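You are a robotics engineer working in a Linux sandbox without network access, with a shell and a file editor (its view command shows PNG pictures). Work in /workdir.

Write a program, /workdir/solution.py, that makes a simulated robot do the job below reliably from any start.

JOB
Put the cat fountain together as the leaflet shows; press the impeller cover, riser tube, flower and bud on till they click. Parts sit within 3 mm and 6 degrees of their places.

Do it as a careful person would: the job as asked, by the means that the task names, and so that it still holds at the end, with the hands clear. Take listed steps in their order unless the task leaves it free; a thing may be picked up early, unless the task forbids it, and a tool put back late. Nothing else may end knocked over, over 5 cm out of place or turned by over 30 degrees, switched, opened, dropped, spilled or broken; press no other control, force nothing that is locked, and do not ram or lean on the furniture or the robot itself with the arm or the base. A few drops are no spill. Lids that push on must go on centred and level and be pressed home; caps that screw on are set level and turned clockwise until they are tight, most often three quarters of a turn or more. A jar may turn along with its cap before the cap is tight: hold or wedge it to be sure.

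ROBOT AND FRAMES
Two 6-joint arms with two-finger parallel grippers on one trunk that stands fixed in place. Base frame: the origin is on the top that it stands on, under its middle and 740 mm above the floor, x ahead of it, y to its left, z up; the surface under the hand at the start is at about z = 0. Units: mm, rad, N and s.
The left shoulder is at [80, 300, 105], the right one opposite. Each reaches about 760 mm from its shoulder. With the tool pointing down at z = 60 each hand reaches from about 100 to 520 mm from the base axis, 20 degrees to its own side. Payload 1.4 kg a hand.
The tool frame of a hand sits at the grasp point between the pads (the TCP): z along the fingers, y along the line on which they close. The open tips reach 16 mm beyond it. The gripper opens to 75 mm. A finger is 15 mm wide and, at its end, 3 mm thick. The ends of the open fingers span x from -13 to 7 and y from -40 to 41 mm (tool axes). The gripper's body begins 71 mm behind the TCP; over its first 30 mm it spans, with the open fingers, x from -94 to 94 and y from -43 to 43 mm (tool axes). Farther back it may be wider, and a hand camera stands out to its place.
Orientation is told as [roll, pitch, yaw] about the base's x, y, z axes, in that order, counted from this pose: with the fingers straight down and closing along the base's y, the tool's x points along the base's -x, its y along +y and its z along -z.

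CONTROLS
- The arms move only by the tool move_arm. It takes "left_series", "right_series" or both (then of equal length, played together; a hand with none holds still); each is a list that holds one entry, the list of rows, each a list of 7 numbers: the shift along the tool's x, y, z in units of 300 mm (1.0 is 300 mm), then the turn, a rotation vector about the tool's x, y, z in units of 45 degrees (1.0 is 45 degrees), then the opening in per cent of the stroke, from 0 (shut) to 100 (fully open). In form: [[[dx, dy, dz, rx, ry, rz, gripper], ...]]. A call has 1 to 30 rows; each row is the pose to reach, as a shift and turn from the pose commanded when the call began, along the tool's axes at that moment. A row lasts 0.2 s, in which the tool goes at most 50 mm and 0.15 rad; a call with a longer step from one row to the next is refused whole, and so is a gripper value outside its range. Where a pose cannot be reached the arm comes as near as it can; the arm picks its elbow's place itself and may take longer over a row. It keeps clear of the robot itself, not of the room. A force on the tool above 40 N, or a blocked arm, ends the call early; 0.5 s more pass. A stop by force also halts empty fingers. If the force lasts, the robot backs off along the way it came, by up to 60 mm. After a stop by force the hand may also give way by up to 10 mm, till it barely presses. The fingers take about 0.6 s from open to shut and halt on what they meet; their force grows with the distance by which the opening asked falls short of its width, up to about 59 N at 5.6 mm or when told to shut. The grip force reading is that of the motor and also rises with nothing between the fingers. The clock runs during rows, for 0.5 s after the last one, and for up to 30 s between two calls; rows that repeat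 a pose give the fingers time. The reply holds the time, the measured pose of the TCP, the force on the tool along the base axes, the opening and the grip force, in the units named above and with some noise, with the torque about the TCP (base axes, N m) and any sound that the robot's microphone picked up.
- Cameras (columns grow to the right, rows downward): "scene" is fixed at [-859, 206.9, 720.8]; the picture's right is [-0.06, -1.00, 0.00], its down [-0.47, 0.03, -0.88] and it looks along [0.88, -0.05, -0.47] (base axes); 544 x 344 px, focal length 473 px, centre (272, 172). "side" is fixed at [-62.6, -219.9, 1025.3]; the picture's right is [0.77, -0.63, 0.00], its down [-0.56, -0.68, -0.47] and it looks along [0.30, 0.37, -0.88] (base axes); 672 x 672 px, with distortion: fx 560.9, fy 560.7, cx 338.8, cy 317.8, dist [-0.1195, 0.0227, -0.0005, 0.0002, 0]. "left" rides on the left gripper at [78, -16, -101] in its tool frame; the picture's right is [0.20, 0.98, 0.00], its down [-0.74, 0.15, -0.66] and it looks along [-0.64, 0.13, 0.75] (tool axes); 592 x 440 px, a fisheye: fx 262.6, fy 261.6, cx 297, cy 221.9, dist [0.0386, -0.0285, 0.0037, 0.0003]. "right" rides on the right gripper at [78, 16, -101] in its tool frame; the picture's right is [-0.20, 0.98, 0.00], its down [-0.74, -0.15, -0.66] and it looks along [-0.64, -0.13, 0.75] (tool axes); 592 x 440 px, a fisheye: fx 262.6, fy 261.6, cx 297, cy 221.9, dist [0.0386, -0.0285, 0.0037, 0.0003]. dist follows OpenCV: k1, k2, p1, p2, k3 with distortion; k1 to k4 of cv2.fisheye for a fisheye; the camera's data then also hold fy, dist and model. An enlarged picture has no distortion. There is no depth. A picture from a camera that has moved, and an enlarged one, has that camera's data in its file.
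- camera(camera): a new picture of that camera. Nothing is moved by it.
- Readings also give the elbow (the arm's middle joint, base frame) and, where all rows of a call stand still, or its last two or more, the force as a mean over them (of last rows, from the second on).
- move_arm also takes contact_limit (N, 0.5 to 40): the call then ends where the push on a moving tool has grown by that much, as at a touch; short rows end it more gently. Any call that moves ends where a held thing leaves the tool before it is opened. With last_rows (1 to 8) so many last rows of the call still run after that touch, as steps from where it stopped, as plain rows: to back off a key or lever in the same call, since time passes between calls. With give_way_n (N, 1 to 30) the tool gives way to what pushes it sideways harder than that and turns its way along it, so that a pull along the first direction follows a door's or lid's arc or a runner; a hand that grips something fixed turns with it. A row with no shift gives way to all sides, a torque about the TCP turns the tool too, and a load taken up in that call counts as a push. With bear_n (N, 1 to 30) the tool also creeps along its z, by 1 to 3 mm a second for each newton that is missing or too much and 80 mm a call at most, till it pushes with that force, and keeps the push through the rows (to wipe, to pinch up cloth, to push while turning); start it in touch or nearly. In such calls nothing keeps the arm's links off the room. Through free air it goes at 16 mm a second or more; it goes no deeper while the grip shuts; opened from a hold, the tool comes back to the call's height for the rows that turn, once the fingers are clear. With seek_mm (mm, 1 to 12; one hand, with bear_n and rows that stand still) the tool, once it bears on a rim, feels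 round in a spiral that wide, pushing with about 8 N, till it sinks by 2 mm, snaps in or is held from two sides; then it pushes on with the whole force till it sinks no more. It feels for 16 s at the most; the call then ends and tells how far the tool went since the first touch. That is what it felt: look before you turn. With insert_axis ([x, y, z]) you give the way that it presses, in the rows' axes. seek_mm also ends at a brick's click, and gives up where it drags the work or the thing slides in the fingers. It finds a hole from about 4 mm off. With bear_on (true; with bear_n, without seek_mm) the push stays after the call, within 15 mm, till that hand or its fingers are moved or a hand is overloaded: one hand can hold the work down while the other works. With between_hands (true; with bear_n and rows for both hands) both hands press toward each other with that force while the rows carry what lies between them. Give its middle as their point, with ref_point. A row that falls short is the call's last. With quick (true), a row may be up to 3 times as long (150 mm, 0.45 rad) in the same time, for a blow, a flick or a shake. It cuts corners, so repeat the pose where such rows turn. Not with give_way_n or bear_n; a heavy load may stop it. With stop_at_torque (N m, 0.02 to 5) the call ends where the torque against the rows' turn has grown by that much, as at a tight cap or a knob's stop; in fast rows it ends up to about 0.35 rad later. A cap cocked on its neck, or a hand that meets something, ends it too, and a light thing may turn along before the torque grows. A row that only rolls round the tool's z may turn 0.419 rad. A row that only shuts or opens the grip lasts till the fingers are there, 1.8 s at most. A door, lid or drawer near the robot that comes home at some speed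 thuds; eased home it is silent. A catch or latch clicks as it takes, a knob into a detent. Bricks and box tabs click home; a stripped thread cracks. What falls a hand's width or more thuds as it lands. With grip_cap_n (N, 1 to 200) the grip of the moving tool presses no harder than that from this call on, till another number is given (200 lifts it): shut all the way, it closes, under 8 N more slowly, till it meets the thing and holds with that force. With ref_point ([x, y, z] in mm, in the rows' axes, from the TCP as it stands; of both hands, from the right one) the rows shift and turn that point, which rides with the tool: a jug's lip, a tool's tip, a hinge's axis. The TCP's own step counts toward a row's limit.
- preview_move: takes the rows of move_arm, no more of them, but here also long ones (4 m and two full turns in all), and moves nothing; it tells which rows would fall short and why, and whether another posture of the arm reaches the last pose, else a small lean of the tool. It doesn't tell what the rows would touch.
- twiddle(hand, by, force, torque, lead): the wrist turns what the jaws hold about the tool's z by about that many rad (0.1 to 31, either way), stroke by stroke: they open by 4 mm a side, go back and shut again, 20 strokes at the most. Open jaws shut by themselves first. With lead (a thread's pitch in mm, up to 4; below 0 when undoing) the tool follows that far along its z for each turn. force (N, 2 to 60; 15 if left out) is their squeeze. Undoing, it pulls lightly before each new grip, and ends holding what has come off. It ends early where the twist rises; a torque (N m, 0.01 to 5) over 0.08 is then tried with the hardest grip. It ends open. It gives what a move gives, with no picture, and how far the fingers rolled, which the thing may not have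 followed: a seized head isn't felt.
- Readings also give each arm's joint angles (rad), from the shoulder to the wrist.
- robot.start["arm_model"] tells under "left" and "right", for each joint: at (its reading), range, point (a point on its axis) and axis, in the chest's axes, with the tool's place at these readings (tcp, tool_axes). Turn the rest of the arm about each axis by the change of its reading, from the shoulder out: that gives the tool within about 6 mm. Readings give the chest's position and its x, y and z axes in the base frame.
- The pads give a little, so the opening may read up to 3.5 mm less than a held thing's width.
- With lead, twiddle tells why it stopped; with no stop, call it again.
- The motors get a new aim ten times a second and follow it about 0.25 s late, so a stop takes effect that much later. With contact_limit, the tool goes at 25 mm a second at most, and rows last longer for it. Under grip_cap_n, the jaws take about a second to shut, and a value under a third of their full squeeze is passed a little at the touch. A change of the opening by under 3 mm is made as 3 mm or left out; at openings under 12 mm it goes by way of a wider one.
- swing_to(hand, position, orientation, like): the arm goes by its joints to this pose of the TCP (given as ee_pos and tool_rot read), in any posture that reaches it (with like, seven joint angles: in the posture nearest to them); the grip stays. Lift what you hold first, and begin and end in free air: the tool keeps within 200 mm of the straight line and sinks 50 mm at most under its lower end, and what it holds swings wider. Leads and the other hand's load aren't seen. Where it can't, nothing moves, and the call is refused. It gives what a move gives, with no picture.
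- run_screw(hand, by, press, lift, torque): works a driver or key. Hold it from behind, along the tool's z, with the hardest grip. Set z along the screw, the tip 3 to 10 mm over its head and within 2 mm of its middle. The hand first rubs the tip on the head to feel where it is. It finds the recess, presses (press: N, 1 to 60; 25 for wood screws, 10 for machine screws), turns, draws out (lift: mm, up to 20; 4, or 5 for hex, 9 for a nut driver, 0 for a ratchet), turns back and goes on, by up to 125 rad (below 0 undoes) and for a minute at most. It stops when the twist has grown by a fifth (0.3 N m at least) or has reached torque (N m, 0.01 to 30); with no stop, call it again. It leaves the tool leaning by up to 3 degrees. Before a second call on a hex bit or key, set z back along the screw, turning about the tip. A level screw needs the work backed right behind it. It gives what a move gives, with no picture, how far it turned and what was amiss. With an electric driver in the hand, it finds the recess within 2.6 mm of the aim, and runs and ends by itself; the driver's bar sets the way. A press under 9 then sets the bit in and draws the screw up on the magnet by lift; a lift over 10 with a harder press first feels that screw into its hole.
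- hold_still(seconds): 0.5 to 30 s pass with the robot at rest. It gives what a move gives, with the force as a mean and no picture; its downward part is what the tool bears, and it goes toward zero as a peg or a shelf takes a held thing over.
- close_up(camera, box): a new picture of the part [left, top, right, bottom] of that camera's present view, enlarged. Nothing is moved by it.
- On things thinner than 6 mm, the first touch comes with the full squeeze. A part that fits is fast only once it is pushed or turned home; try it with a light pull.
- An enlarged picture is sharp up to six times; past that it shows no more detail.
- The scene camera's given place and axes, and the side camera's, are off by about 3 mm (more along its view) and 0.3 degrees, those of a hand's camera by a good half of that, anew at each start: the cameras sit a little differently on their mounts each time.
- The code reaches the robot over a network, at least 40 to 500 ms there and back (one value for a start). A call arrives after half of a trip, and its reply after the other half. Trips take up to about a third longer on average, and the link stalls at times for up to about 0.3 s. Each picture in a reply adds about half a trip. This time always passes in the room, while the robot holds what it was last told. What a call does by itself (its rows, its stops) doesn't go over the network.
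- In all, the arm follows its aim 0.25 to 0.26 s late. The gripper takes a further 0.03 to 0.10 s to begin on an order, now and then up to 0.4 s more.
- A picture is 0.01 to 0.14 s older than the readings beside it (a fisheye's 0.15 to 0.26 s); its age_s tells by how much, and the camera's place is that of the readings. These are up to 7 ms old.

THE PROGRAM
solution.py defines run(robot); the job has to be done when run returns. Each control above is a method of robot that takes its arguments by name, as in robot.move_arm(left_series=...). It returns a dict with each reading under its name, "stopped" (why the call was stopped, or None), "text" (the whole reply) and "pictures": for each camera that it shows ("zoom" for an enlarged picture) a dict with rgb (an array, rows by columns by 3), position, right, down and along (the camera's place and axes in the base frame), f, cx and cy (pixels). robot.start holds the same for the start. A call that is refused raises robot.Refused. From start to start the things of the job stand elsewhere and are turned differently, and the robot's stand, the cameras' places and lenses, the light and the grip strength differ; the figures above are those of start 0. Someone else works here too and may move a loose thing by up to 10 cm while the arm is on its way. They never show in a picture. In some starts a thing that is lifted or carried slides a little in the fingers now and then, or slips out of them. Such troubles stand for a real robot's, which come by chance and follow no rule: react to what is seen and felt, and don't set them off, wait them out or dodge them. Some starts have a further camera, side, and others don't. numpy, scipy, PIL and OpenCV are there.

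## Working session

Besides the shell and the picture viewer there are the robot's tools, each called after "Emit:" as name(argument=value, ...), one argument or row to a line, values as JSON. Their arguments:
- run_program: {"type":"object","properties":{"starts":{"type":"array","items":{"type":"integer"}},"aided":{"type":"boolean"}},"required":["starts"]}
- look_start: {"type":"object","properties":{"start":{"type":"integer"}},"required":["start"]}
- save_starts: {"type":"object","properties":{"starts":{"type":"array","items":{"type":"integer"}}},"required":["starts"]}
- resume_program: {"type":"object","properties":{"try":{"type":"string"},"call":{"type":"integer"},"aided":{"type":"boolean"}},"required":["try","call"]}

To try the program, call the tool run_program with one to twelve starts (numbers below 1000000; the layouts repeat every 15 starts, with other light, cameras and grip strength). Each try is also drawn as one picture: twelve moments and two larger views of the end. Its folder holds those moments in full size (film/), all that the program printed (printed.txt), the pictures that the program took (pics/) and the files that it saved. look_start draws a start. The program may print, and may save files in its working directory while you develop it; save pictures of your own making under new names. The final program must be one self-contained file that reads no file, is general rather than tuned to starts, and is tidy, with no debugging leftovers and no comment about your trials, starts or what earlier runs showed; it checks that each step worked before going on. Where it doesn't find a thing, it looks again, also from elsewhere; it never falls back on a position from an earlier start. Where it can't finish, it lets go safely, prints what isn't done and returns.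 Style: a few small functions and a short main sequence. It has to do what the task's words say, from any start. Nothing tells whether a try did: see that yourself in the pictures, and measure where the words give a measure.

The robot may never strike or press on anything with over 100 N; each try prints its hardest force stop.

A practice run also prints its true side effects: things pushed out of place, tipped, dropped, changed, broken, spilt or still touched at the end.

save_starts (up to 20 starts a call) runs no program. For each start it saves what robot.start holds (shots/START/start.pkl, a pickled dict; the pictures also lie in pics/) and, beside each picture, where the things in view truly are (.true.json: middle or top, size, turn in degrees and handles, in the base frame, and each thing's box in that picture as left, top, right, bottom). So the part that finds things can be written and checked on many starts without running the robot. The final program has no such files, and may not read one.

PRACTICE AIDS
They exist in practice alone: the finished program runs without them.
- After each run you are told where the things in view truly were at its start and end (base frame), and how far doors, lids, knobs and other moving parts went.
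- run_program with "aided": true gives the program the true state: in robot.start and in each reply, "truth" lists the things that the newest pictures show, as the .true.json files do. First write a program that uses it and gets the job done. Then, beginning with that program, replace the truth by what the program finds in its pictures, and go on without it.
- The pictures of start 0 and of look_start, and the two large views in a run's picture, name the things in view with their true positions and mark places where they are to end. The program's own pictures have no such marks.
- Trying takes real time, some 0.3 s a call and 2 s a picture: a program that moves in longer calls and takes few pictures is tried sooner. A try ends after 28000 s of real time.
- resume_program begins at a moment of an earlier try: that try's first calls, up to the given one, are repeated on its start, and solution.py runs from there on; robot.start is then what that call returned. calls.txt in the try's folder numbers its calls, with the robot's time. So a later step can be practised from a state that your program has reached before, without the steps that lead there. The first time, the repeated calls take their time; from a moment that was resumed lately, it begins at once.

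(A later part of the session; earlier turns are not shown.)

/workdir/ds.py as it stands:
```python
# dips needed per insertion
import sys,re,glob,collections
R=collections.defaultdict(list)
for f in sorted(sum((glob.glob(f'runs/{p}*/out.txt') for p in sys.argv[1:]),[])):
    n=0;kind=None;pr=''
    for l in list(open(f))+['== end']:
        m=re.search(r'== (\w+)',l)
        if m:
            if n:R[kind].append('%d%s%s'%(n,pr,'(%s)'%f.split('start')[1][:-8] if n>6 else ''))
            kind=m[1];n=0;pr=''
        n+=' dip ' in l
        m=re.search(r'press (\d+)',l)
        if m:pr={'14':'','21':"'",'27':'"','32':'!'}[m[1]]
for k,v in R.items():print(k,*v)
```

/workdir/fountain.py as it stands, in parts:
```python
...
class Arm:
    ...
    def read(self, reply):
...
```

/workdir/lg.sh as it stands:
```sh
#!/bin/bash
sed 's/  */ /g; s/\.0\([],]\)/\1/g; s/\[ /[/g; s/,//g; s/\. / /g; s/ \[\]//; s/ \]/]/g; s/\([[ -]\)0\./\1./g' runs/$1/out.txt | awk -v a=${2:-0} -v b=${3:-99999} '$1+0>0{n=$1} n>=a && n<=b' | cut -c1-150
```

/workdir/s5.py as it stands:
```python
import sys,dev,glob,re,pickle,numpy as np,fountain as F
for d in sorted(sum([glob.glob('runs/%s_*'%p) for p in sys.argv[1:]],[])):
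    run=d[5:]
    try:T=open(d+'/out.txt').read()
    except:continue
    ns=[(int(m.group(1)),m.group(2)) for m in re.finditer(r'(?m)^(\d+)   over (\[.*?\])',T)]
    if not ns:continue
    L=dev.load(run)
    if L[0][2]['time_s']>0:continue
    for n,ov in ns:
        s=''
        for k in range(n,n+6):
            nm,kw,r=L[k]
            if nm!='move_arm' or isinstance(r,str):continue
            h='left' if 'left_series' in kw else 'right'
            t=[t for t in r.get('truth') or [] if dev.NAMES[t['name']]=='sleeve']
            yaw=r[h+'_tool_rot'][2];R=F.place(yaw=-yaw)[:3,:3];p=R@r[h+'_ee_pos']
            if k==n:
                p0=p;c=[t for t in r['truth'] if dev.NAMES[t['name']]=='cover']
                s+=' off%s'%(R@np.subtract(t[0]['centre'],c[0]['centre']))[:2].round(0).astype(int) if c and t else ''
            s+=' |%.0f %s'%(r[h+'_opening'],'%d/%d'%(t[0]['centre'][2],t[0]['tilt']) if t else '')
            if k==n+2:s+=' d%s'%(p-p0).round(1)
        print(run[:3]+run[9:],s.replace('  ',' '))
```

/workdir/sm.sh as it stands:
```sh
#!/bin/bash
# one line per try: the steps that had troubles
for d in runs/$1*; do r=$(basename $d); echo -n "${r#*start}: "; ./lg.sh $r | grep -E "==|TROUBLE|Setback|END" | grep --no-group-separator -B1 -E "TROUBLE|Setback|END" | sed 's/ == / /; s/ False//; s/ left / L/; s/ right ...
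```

Emit:
run_program(
  starts=[130,122,107,100,101,105,127,121],
  aided=true,
)

```text
start 130: the program ran to its end; ended at 1591 s after 1003 calls; force stops 0; side effects: none; picture: runs/048_start130/film.png
truly, at the start (base frame, mm): fountain basin middle [394.0, 152.0, 48.0], turned 36.0 degrees; fountain pump middle [587.0, 516.0, 22.0], turned 19.0 degrees; pump impeller middle [476.0, -51.0, 14.0], turned -90.0 degrees; sponge sleeve middle [719.0, 282.0, 12.0], turned 148.0 degrees; filter deck middle [454.0, 403.0, 11.0], turned -64.0 degrees; carbon filter middle [137.0, -77.0, 8.0], turned 152.0 degrees; carbon filter middle [199.0, -146.0, 8.0], turned -84.0 degrees; drinking dish middle [216.0, 29.0, 13.0], turned -49.0 degrees; impeller cover middle [596.0, 272.0, 11.0], turned 107.0 degrees; riser tube middle [314.0, -87.0, 53.0], turned -136.0 degrees; flower spout middle [818.0, 459.0, 15.0], turned 116.0 degrees; flower bud middle [48.0, -75.0, 9.0], turned -84.0 degrees; drying stand middle [337.0, -64.0, 12.0], turned -136.0 degrees; leaflet middle [747.0, 53.0, 133.0], turned -135.0 degrees
truly, at the end (base frame, mm): fountain basin middle [394.0, 152.0, 48.0], turned 36.0 degrees; fountain pump middle [377.0, 141.0, 30.0], turned 36.0 degrees; pump impeller middle [365.0, 132.0, 41.0], turned 175.0 degrees; sponge sleeve middle [365.0, 132.0, 50.0], turned 141.0 degrees; filter deck middle [394.0, 153.0, 77.0], turned -144.0 degrees; carbon filter middle [436.0, 185.0, 78.0], turned -97.0 degrees; carbon filter middle [350.0, 121.0, 78.0], turned -63.0 degrees; drinking dish middle [395.0, 154.0, 106.0], turned 36.0 degrees; impeller cover middle [365.0, 132.0, 49.0], turned -100.0 degrees; riser tube middle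 [394.0, 153.0, 85.0], turned -99.0 degrees; flower spout middle [394.0, 153.0, 135.0], turned 90.0 degrees; flower bud middle [394.0, 153.0, 151.0], turned 149.0 degrees; drying stand middle [337.0, -65.0, 12.0], turned -135.0 degrees

start 122: the program ran to its end; ended at 1439 s after 738 calls; force stops 0; side effects: none; picture: runs/048_start122/film.png
truly, at the start (base frame, mm): fountain basin middle [306.0, 280.0, 48.0], turned 172.0 degrees; fountain pump middle [395.0, 437.0, 22.0], turned -47.0 degrees; pump impeller middle [578.0, -160.0, 14.0], turned 124.0 degrees; sponge sleeve middle [200.0, 621.0, 12.0], turned -177.0 degrees; filter deck middle [246.0, 467.0, 11.0], turned -180.0 degrees; carbon filter middle [295.0, -135.0, 8.0], turned 170.0 degrees; carbon filter middle [330.0, -239.0, 8.0], turned 143.0 degrees; drinking dish middle [208.0, 28.0, 13.0], turned -68.0 degrees; impeller cover middle [316.0, 573.0, 11.0], turned -91.0 degrees; riser tube middle [494.0, 13.0, 53.0], turned -58.0 degrees; flower spout middle [412.0, 748.0, 15.0], turned 9.0 degrees; flower bud middle [500.0, -91.0, 9.0], turned 78.0 degrees; leaflet middle [601.0, 358.0, 133.0], turned -87.0 degrees; drying stand middle [477.0, 40.0, 12.0], turned -58.0 degrees
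truly, at the end (base frame, mm): fountain basin middle [306.0, 280.0, 48.0], turned 172.0 degrees; fountain pump middle [326.0, 277.0, 30.0], turned 171.0 degrees; pump impeller middle [341.0, 275.0, 41.0], turned -81.0 degrees; sponge sleeve middle [341.0, 276.0, 50.0], turned 117.0 degrees; filter deck middle [305.0, 280.0, 77.0], turned 172.0 degrees; carbon filter middle [358.0, 273.0, 78.0], turned -168.0 degrees; carbon filter middle [251.0, 287.0, 78.0], turned -150.0 degrees; drinking dish middle [305.0, 281.0, 103.0], turned -8.0 degrees; impeller cover middle [341.0, 275.0, 49.0], turned -144.0 degrees; riser tube middle [305.0, 280.0, 85.0], turned -4.0 degrees; flower spout middle [305.0, 280.0, 135.0], turned -17.0 degrees; flower bud middle [305.0, 280.0, 151.0], turned 172.0 degrees; leaflet middle [601.0, 358.0, 133.0], turned -87.0 degrees

start 107: the program ran to its end; ended at 1307 s after 812 calls; force stops 0; side effects: none; picture: runs/048_start107/film.png
truly, at the start (base frame, mm): fountain basin middle [306.0, 280.0, 48.0], turned 172.0 degrees; fountain pump middle [395.0, 437.0, 22.0], turned -47.0 degrees; pump impeller middle [578.0, -160.0, 14.0], turned 124.0 degrees; sponge sleeve middle [200.0, 621.0, 12.0], turned -177.0 degrees; filter deck middle [246.0, 467.0, 11.0], turned -180.0 degrees; carbon filter middle [295.0, -135.0, 8.0], turned 170.0 degrees; carbon filter middle [330.0, -239.0, 8.0], turned 143.0 degrees; drinking dish middle [208.0, 28.0, 13.0], turned -68.0 degrees; impeller cover middle [316.0, 573.0, 11.0], turned -91.0 degrees; riser tube middle [494.0, 13.0, 53.0], turned -58.0 degrees; flower spout middle [412.0, 748.0, 15.0], turned 9.0 degrees; flower bud middle [500.0, -91.0, 9.0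], turned 78.0 degrees; leaflet middle [601.0, 358.0, 133.0], turned -87.0 degrees; drying stand middle [477.0, 40.0, 12.0], turned -58.0 degrees
truly, at the end (base frame, mm): fountain basin middle [306.0, 280.0, 48.0], turned 172.0 degrees; fountain pump middle [327.0, 278.0, 30.0], turned 172.0 degrees; pump impeller middle [341.0, 276.0, 41.0], turned -68.0 degrees; sponge sleeve middle [341.0, 275.0, 50.0], turned 115.0 degrees; filter deck middle [305.0, 281.0, 77.0], turned 172.0 degrees; carbon filter middle [358.0, 273.0, 78.0], turned -138.0 degrees; carbon filter middle [251.0, 289.0, 78.0], turned -149.0 degrees; drinking dish middle [306.0, 281.0, 103.0], turned -8.0 degrees; impeller cover middle [341.0, 276.0, 49.0], turned -129.0 degrees; riser tube middle [306.0, 281.0, 85.0], turned -33.0 degrees; flower spout middle [306.0, 281.0, 135.0], turned -47.0 degrees; flower bud middle [306.0, 281.0, 151.0], turned 129.0 degrees; leaflet middle [601.0, 358.0, 133.0], turned -87.0 degrees

start 100: the program ran to its end; ended at 1443 s after 1091 calls; force stops 0; side effects: none; picture: runs/048_start100/film.png
truly, at the start (base frame, mm): fountain basin middle [394.0, 152.0, 48.0], turned 36.0 degrees; fountain pump middle [587.0, 516.0, 22.0], turned 19.0 degrees; pump impeller middle [476.0, -51.0, 14.0], turned -90.0 degrees; sponge sleeve middle [719.0, 282.0, 12.0], turned 148.0 degrees; filter deck middle [454.0, 403.0, 11.0], turned -64.0 degrees; carbon filter middle [137.0, -77.0, 8.0], turned 152.0 degrees; carbon filter middle [199.0, -146.0, 8.0], turned -84.0 degrees; drinking dish middle [216.0, 29.0, 13.0], turned -49.0 degrees; impeller cover middle [596.0, 272.0, 11.0], turned 107.0 degrees; riser tube middle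 [314.0, -87.0, 53.0], turned -136.0 degrees; flower spout middle [818.0, 459.0, 15.0], turned 116.0 degrees; flower bud middle [48.0, -75.0, 9.0], turned -84.0 degrees; drying stand middle [337.0, -64.0, 12.0], turned -136.0 degrees; leaflet middle [747.0, 53.0, 133.0], turned -135.0 degrees
truly, at the end (base frame, mm): fountain basin middle [393.0, 152.0, 48.0], turned 36.0 degrees; pump impeller middle [363.0, 131.0, 41.0], turned 170.0 degrees; sponge sleeve middle [363.0, 131.0, 50.0], turned 149.0 degrees; filter deck middle [393.0, 152.0, 77.0], turned -144.0 degrees; carbon filter middle [436.0, 184.0, 78.0], turned -98.0 degrees; carbon filter middle [348.0, 120.0, 78.0], turned 117.0 degrees; drinking dish middle [393.0, 153.0, 103.0], turned 36.0 degrees; impeller cover middle [363.0, 131.0, 49.0], turned 32.0 degrees; riser tube middle [392.0, 152.0, 85.0], turned -99.0 degrees; flower spout middle [392.0, 152.0, 135.0], turned 29.0 degrees; flower bud middle [392.0, 152.0, 151.0], turned 148.0 degrees; drying stand middle [338.0, -66.0, 12.0], turned -135.0 degrees

start 101: the program ran to its end; ended at 1345 s after 790 calls; force stops 0; side effects: none; picture: runs/048_start101/film.png
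truly, at the start (base frame, mm): fountain basin middle [272.0, 82.0, 48.0], turned 179.0 degrees; fountain pump middle [428.0, 240.0, 22.0], turned -107.0 degrees; pump impeller middle [487.0, -265.0, 14.0], turned -75.0 degrees; sponge sleeve middle [192.0, 523.0, 12.0], turned 99.0 degrees; filter deck middle [244.0, 308.0, 11.0], turned 28.0 degrees; carbon filter middle [487.0, 57.0, 8.0], turned 153.0 degrees; carbon filter middle [523.0, -128.0, 8.0], turned -50.0 degrees; drinking dish middle [259.0, -157.0, 13.0], turned -108.0 degrees; impeller cover middle [460.0, 367.0, 11.0], turned 124.0 degrees; riser tube middle [423.0, -133.0, 53.0], turned -91.0 degrees; flower spout middle [459.0, 490.0, 15.0], turned -113.0 degrees; flower bud middle [472.0, -334.0, 9.0], turned -21.0 degrees; drying stand middle [424.0, -101.0, 12.0], turned -91.0 degrees; leaflet middle [631.0, 330.0, 133.0], turned -97.0 degrees
truly, at the end (base frame, mm): fountain basin middle [272.0, 82.0, 48.0], turned 179.0 degrees; fountain pump middle [294.0, 82.0, 30.0], turned 179.0 degrees; pump impeller middle [308.0, 82.0, 41.0], turned 13.0 degrees; sponge sleeve middle [308.0, 83.0, 50.0], turned 46.0 degrees; filter deck middle [272.0, 83.0, 77.0], turned -1.0 degrees; carbon filter middle [325.0, 82.0, 78.0], turned -178.0 degrees; carbon filter middle [217.0, 83.0, 78.0], turned -67.0 degrees; drinking dish middle [273.0, 82.0, 103.0], turned -1.0 degrees; impeller cover middle [309.0, 82.0, 49.0], turned 118.0 degrees; riser tube middle [273.0, 83.0, 85.0], turned -60.0 degrees; flower spout middle [273.0, 83.0, 135.0], turned 172.0 degrees; flower bud middle [273.0, 83.0, 151.0], turned 40.0 degrees; drying stand middle [425.0, -101.0, 12.0], turned -90.0 degrees; leaflet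 middle [631.0, 330.0, 133.0], turned -97.0 degrees

start 105: the program ran to its end; ended at 1767 s after 1205 calls; force stops 0; side effects: none; picture: runs/048_start105/film.png
truly, at the start (base frame, mm): fountain basin middle [325.0, 162.0, 48.0], turned 81.0 degrees; fountain pump middle [599.0, 182.0, 22.0], turned -67.0 degrees; pump impeller middle [403.0, 12.0, 14.0], turned 173.0 degrees; sponge sleeve middle [678.0, 407.0, 12.0], turned -2.0 degrees; filter deck middle [503.0, 331.0, 11.0], turned -130.0 degrees; carbon filter middle [205.0, -207.0, 8.0], turned 1.0 degrees; carbon filter middle [-3.0, -149.0, 8.0], turned 156.0 degrees; drinking dish middle [141.0, -64.0, 13.0], turned -135.0 degrees; impeller cover middle [496.0, 84.0, 11.0], turned -98.0 degrees; riser tube middle [273.0, -149.0, 53.0], turned -123.0 degrees; flower spout middle [763.0, 460.0, 15.0], turned -174.0 degrees; flower bud middle [217.0, -287.0, 9.0], turned -126.0 degrees; drying stand middle [290.0, -122.0, 12.0], turned -123.0 degrees; leaflet middle [652.0, -2.0, 133.0], turned -143.0 degrees
truly, at the end (base frame, mm): fountain basin middle [325.0, 162.0, 48.0], turned 81.0 degrees; fountain pump middle [321.0, 143.0, 30.0], turned 81.0 degrees; pump impeller middle [318.0, 128.0, 41.0], turned -84.0 degrees; sponge sleeve middle [319.0, 129.0, 50.0], turned 67.0 degrees; filter deck middle [324.0, 163.0, 77.0], turned 81.0 degrees; carbon filter middle [315.0, 109.0, 78.0], turned 68.0 degrees; carbon filter middle [332.0, 216.0, 78.0], turned 161.0 degrees; drinking dish middle [324.0, 163.0, 103.0], turned -100.0 degrees; impeller cover middle [319.0, 128.0, 49.0], turned 142.0 degrees; riser tube middle [325.0, 163.0, 85.0], turned -90.0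 degrees; flower spout middle [325.0, 163.0, 135.0], turned 166.0 degrees; flower bud middle [325.0, 163.0, 151.0], turned 16.0 degrees; drying stand middle [292.0, -124.0, 12.0], turned -122.0 degrees

start 127: the program ran to its end; ended at 1397 s after 716 calls; force stops 0; side effects: none; picture: runs/048_start127/film.png
truly, at the start (base frame, mm): fountain basin middle [328.0, -218.0, 48.0], turned 26.0 degrees; fountain pump middle [510.0, -12.0, 22.0], turned -155.0 degrees; pump impeller middle [500.0, -221.0, 14.0], turned 151.0 degrees; sponge sleeve middle [319.0, 238.0, 12.0], turned 58.0 degrees; filter deck middle [189.0, 30.0, 11.0], turned 153.0 degrees; carbon filter middle [585.0, -669.0, 8.0], turned -15.0 degrees; carbon filter middle [525.0, -334.0, 8.0], turned 152.0 degrees; drinking dish middle [212.0, -467.0, 13.0], turned 77.0 degrees; impeller cover middle [372.0, 43.0, 11.0], turned -140.0 degrees; riser tube middle [456.0, -486.0, 53.0], turned -52.0 degrees; flower spout middle [588.0, 147.0, 15.0], turned 129.0 degrees; flower bud middle [422.0, -641.0, 9.0], turned -5.0 degrees; drying stand middle [437.0, -460.0, 12.0], turned -52.0 degrees
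truly, at the end (base frame, mm): fountain basin middle [328.0, -218.0, 48.0], turned 26.0 degrees; sponge sleeve middle [295.0, -235.0, 50.0], turned 86.0 degrees; filter deck middle [329.0, -219.0, 77.0], turned 26.0 degrees; carbon filter middle [376.0, -196.0, 78.0], turned 55.0 degrees; carbon filter middle [280.0, -243.0, 78.0], turned -107.0 degrees; drinking dish middle [329.0, -219.0, 103.0], turned -154.0 degrees; impeller cover middle [296.0, -235.0, 49.0], turned -138.0 degrees; riser tube middle [328.0, -219.0, 85.0], turned 34.0 degrees; flower spout middle [328.0, -219.0, 135.0], turned 49.0 degrees; flower bud middle [328.0, -219.0, 151.0], turned 51.0 degrees; drying stand middle [437.0, -461.0, 12.0], turned -52.0 degrees

start 121: the program ran to its end; ended at 1552 s after 1072 calls; force stops 0; side effects: none; picture: runs/048_start121/film.png
truly, at the start (base frame, mm): fountain basin middle [314.0, 285.0, 48.0], turned 146.0 degrees; fountain pump middle [552.0, 226.0, 22.0], turned 173.0 degrees; pump impeller middle [87.0, -39.0, 14.0], turned -170.0 degrees; sponge sleeve middle [565.0, 337.0, 12.0], turned -45.0 degrees; filter deck middle [582.0, 535.0, 11.0], turned -145.0 degrees; carbon filter middle [323.0, -210.0, 8.0], turned 81.0 degrees; carbon filter middle [169.0, -203.0, 8.0], turned 122.0 degrees; drinking dish middle [194.0, 95.0, 13.0], turned -146.0 degrees; impeller cover middle [672.0, 436.0, 11.0], turned 4.0 degrees; riser tube middle [347.0, 36.0, 53.0], turned -137.0 degrees; flower spout middle [667.0, 331.0, 15.0], turned 114.0 degrees; flower bud middle [46.0, -127.0, 9.0], turned -147.0 degrees; drying stand middle [370.0, 58.0, 12.0], turned -137.0 degrees; leaflet middle [616.0, 40.0, 133.0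], turned -132.0 degrees
truly, at the end (base frame, mm): fountain basin middle [314.0, 284.0, 48.0], turned 146.0 degrees; fountain pump middle [332.0, 273.0, 30.0], turned 145.0 degrees; pump impeller middle [343.0, 265.0, 41.0], turned -132.0 degrees; sponge sleeve middle [344.0, 264.0, 50.0], turned 58.0 degrees; filter deck middle [314.0, 284.0, 77.0], turned 146.0 degrees; carbon filter middle [358.0, 254.0, 78.0], turned 137.0 degrees; carbon filter middle [268.0, 314.0, 78.0], turned -136.0 degrees; drinking dish middle [314.0, 284.0, 103.0], turned -34.0 degrees; impeller cover middle [344.0, 265.0, 49.0], turned -49.0 degrees; riser tube middle [314.0, 285.0, 85.0], turned -23.0 degrees; flower spout middle [314.0, 285.0, 135.0], turned 76.0 degrees; flower bud middle [314.0, 285.0, 151.0], turned 85.0 degrees; drying stand middle [372.0, 57.0, 12.0], turned -136.0 degrees
```

```bash
cd /workdir && ./sm.sh 048; sed -n '/== dish/,/== flower/p' runs/048_start130/out.txt | uniq | cut -c1-150 | tail -32; grep -v '\[\]' ev4.log; wc -l < ev4.log; python ds.py 048
```

```text
100: 399 deck L12;!! tube is not where it was;453 pump L6;!! pump binds;610 deck L12;!! deck slipped out of fingers;1055 bud L10;END 11;
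101: 181 sleeve L12;!! cover is not where it was;749 bud R24;END 11;
105: 48 drag flower LNone;!! flower is not where it was;393 deck L6;!! tube is not where it was;1168 bud L12;END 11;
107: 137 cover L12;!! cover is not where it was;355 deck L6;!! provoked;777 bud L12;END 11;
121: 192 sleeve L18;!! sleeve did not sit in its place;1031 bud L20;END 11;
122: 188 sleeve L12;!! cover is not where it was;702 bud L12;END 11;
127: 152 cover R;!! cover is not where it was;680 bud R12;END 11;
130: 401 deck L12;!! provoked;774 flower L40>;!! Lhand is held up by something;960 bud L10;END 11;
719   fit basin 0.74 moved [ 1.1  0.1  1.5 -0.2  0.3 -0. ] err [-2.8  2.1 19.9] true [394.0, 152.0, 48.0] 0
720   fit tube 0.82 moved [ 0.6  0.2 -0.   0.   0.   0. ] err [-1.5  1.3  2. ] true [393.0, 153.0, 85.0] 0
723   slide 0 52.93 [-0.4  1.4 39.8] 0.21
724   fit dish 0.84 moved [-0.1  0.2  0.   0.   0.  -0. ] err [-0.6  0.5  1.3] true [392.0, 155.0, 143.0] 0
724   fit dish 0.84 moved [-0.1  0.2  0.  -0.   0.  -0. ] err [-0.6  0.5  1.3] true [392.0, 155.0, 143.0] 0
724 held [ 0.2 -0.2  0.   0.  -0.  -0. ]
729   dip [0. 0.] 0 [ 0.2  0.1 -2.3] 0.36 [-2.6  1.2 -2. ]
730   sink [  0.4   0.6 -11.2] [ 9.  -2.5  1.8] 
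731   slide 0 24.8 [ 1.2  0.2 10.4] 0.19
732   fit dish 0.85 moved [ 0.2 -0.1 -0.2  0.  -0.  -0. ] err [-0.5  0.5  1.6] true [393.0, 154.0, 113.0] 0
732   fit dish 0.85 moved [ 0.2 -0.1 -0.2  0.  -0.   0. ] err [-0.5  0.5  1.6] true [393.0, 154.0, 113.0] 0
732 held [-0.2  0.1 -0.2 -0.   0.  -0. ]
736   dip [0. 0.] 0 [-0.3 -0.3 -1.7] 0.57 [-6.5  3.1 -3.1]
737   dip [0. 0.] 5 [ 0.   1.2 -2.8] 0.54 [-3.3  1.  -0.7]
738   sink [-0.   0.2 -1.5] [ 7.9 -4.5  5.4] 
739   dip [0. 0.] 9 [ 0.2  0.4 -3.2] 0.39 [-7.8  1.9 -2.2]
740   sink [-0.  -0.1 -3.5] [ 3.1 -4.5  8.2] 
741   fit dish 0.85 moved [-0.  -0.3  0.3 -0.7 -0.4 -0. ] err [-0.5  1.4 -0.8] true [392.0, 153.0, 108.0] 1
741   fit dish 0.85 moved [-0.  -0.3  0.3 -0.7 -0.4 -0. ] err [-0.4  1.4 -0.8] true [392.0, 153.0, 108.0] 1
741 held [ 0.3  0.   0.2  0.5  0.6 -0.1]
763   dip [0. 0.] 0 [ 1.2  0.1 -3.1] 0.64 [-3.8  1.3 -1.9]
764   sink [-0.3 -0.7 -1.3] [ 6.1 -4.2  3.9] 
765   dip [0. 0.] 5 [ 1.8  0.5 -3.4] 0.96 [-7.4  2.6 -2.5]
766   sink [ 0.4 -0.4 -2.8] [-0.2 -2.   5.4] 
767   dip [0. 0.] 9 [ 2.5  1.3 -3.7] 1.22 [-1.6 -0.1  1.1]
768   fit dish 0.84 moved [-0.   0.  -0.  -0.1  0.1 -0. ] err [-1.1  1.4 -0.2] true [395.0, 154.0, 107.0] 1
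768 held [ 0.  -0.1 -0.   0.1 -0.  -0. ]
769   sink [ 0.9 -0.3  2.4] [-0.6 -3.5  8.1] 
770   sink [ 1.2 -0.2  2.3] [-0.2 -2.3  8. ] 
773   fit dish 0.83 moved [-2.7  1.3  2.1 -0.3  1.9 -0.1] err [-0.8  0.5  0.6] true [395.0, 154.0, 106.0] 2
774 off [-2.7  1.3  2.1 -0.3  1.9 -0.1]
774 == flower left 40.0 [432. 396.]
044_start130 67 [('re-bud', 1, 86)]
044_start121 98 [('re-bud', 2, 92)]
41
pump 1 1 1 1 1 4 1 1 1 1 1 2
impeller 1 1 1 1 1 2 1 1
cover 2' 3' 2' 2' 2 2 2 2'
tube 1 1' 1 1' 1 1' 1' 1
deck 3 5 5 1 3 33(121) 3 3 1 3
filter 1 1 1 1 1 1 1 1 1 1 2 1 1 1 1 1
dish 2 37(101) 2 14(107) 2 5 2 7(130)
flower 1' 2' 1' 1' 3' 2' 1' 4'
bud 1 3 1 2 1 1 1 1
```

```bash
cd /workdir && grep -B16 "did not sit" runs/048_start121/out.txt | uniq | cut -c1-140; OMP_NUM_THREADS=1 python s5.py 048 | cut -c1-90; echo; grep -B12 "binds" runs/048_start100/out.txt | uniq | cut -c1-140; echo;  grep -B4 "held up" runs/048_start130/out.txt | cut -c1-140; cat > s12.py <<'E'
import glob,re,numpy as np,collections
np.set_printoptions(precision=1,suppress=True,linewidth=170)
D=collections.defaultdict(list)
for f in sorted(glob.glob('runs/04[1238]*/out.txt')+glob.glob('runs/038*/out.txt')):
    for m in re.finditer(r'fit (\w+) (\S+) .*true \[.*, (.*)\.0\] (\d+)\n\d+ off \[(.*?)\]',open(f).read()):
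        if float(m.group(2))>.53:v=np.array(m.group(5).split(),float);D[m.group(1)].append([np.hypot(*v[:2]),v[2],np.hypot(*v[3:5]),int(m.group(4))])
for k,v in D.items():v=np.sort(v,0);print(k,len(v),'xy',v[-3:,0],'z',v[:2,1],v[-3:,1],'lean',v[-4:,2],'true',v[-3:,3])
E
python s12.py
```

```text
211   slide 0 36.94 [ 0.4  1.1 27.2] 0.24
212   fit sleeve 0.68 moved [-0.1 -0.3 -0.  -0.2  0.1  0.4] err [ 0.2  1.3 -1.4] true [344.0, 264.0, 80.0] 0
212   fit sleeve 0.68 moved [-0.1 -0.3 -0.  -0.2  0.1  0.7] err [ 0.2  1.2 -1.4] true [344.0, 264.0, 80.0] 0
212 held [ 0.  -0.2 -0.  -0.1  0.   0.4]
213   fit cover 0.69 moved [-0.6 -0.  -0.6  0.  -0.3 -0. ] err [-0.6  1.8  0.4] true [344.0, 263.0, 49.0] 0
217   sink [ 0.5  0.5 -1.7] [0.  1.5 3.8] 
218   sink [ 0.5  0.1 -1.8] [0.8 1.5 6.6] 
219   fit sleeve 0.64 moved [0.  0.1 0.  0.  0.2 0. ] err [ 1.   1.  -1.2] true [343.0, 264.0, 71.0] 1
219   fit sleeve 0.64 moved [-0.   0.1  0.   0.   0.2 -0.1] err [ 0.9  1.  -1.2] true [343.0, 264.0, 71.0] 1
219 held [ 0.1  0.1 -0.  -0.   0.2  0. ]
219   touch [ 0.6  0.1 -1.8] 0.25
223   over [ 1.6 -0.7 -0.6] 0.45
233   fit sleeve 0.32 moved [-0.1 -0.3  0.9 -0.9 -0.3  0. ] err [  2.3  -0.2 -11.3] true [341.0, 265.0, 63.0] 18
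235   fit sleeve 0.41 moved [-1.8  0.2 -2.1  0.6  1.5 -0. ] err [  1.1   0.3 -14.3] true [341.0, 265.0, 63.0] 18
235 off [-0.  -0.   0.   0.   0.   0.1]
241 gripped 46.6
Setback: the sleeve did not sit in its place
048100  off[0 0] |37 71/0 |37 71/0 |46 50/0 d[-0.1 0.8 0. ] |46 50/0 |46 50/0 |46 50/0
048101  off[1 0] |37 72/0 |37 72/0 |46 50/0 d[-0.  0.1 0. ] |46 50/0 |46 50/0 |46 50/0
048105  off[1 0] |36 72/0 |36 72/0 |46 50/0 d[ 0.3 -0.2 0.1] |46 50/0 |46 50/0 |46 50/0
048107  off[0 0] |36 71/0 |36 71/0 |46 50/0 d[ 0. -0.1 0. ] |46 50/0 |46 50/0 |46 50/0
048121  off[-1 1] |34 71/1 |34 71/1 |46 65/21 d[-0.4 0.1 -0.1] |46 64/21 |46 64/21 |46 64/
048121  off[0 1] |37 71/1 |37 71/1 |46 50/0 d[0.6 0.5 0. ] |46 50/0 |46 50/0 |46 50/0
048122  off[1 0] |36 72/0 |36 72/0 |46 50/0 d[0. 0. 0.] |46 50/0 |46 50/0 |46 50/0
048127  off[ 0 -1] |37 72/0 |37 72/0 |46 50/0 d[0. 0. 0.] |46 50/0 |46 50/0 |46 50/0
048130  off[0 0] |37 72/1 |37 72/1 |46 50/0 d[-0.6 -0.1 -0.1] |46 50/0 |46 50/0 |46 50/0

467   fit pump 0.54 moved [ 4.9 -8.5 -3.2 -5.8 -3.8  0.9] err [-8.4  3.8 60.3] true [388.0, 139.0, 56.0] 5
467   fit pump 0.6 moved [  5.7 -11.4  -9.1  -7.8  -4.2   5.8] err [-7.9  3.1 54. ] true [388.0, 139.0, 56.0] 5
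467 held [-1.4 -0.6 -2.5  0.5 -7.   0.9]
468   fit basin 0.76 moved [-3.4 -1.7 -2.1 -0.2  0.1  0. ] err [-1.6  0.5  1.1] true [394.0, 152.0, 48.0] 0
470   slide 0 26.87 [ 2.8  1.7 26.7] 1.96
472   slide 0.03 26.66 [ 3.1  0.4 26.4] 2.04
474   slide 0.04 26.43 [ 2.4 -1.4 26.2] 2.02
476   slide 0.06 26.16 [ 2.3 -1.4 26.2] 2.2
477   slide 0 26.24 [ 2.2 -1.4 26.5] 1.75
479   slide 0.03 26.55 [ 2.3 -1.6 26.3] 1.65
481   slide 0.04 26.31 [ 1.8 -1.1 26.4] 1.53
483   slide 0.06 26.4 [ 1.5 -1.2 26.3] 1.55
Setback: the pump binds

774 off [-2.7  1.3  2.1 -0.3  1.9 -0.1]
774 == flower left 40.0 [432. 396.]
778   fit flower 0.68 moved [ 1.2  0.9 -0.4  0.1 -0.5 -0.3] err [ 2.3  0.4 -1.2] true [677.0, 432.0, 15.0] 0
780   fit flower 0.67 moved [-2.3  0.1 -3.3 -0.1 -0.1  0.1] err [ 0.2  0.5 -4.5] true [677.0, 432.0, 15.0] 0
Setback: the left hand is held up by something
pump 55 xy [1.4 1.5 1.6] z [0.8 0.9] [2.1 2.2 2.3] lean [0.4 0.5 0.8 0.9] true [0. 0. 0.]
impeller 51 xy [2.1 2.2 2.6] z [-1.1 -0.9] [0.3 0.4 0.4] lean [0.5 0.5 0.6 0.7] true [0. 0. 0.]
cover 51 xy [1.4 1.5 1.7] z [-0.2 -0.1] [1.1 1.2 1.2] lean [0.4 0.4 0.5 0.5] true [0. 0. 0.]
sleeve 49 xy [1.3 1.4 1.4] z [-1.5 -1.3] [-0.4 -0.3 -0.2] lean [0.6 0.6 0.7 0.7] true [0. 0. 0.]
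tube 48 xy [1.6 1.6 2.2] z [-1.8 -1.5] [-0.   0.2  0.5] lean [0.9 1.3 1.7 1.8] true [0. 0. 0.]
deck 48 xy [1.5 1.6 1.7] z [0. 0.] [2.2 2.6 2.7] lean [0.4 0.4 0.5 1.6] true [0. 0. 0.]
filter 92 xy [1.6 1.6 1.7] z [-1.6 -1.5] [0.3 0.5 0.5] lean [0.7 0.7 0.8 0.8] true [0. 0. 0.]
dish 46 xy [2.3 2.5 3. ] z [-0.4 -0.3] [2.1 2.1 2.5] lean [0.5 0.5 1.3 1.9] true [0. 0. 2.]
flower 46 xy [1.3 1.5 2.1] z [0.2 0.2] [1.2 1.2 1.4] lean [0.7 0.7 0.7 0.9] true [0. 0. 0.]
bud 41 xy [1.3 1.6 2.4] z [-1.5 -1.2] [1.6 1.6 1.8] lean [1.8 1.9 2.  2.1] true [0. 0. 0.]
```

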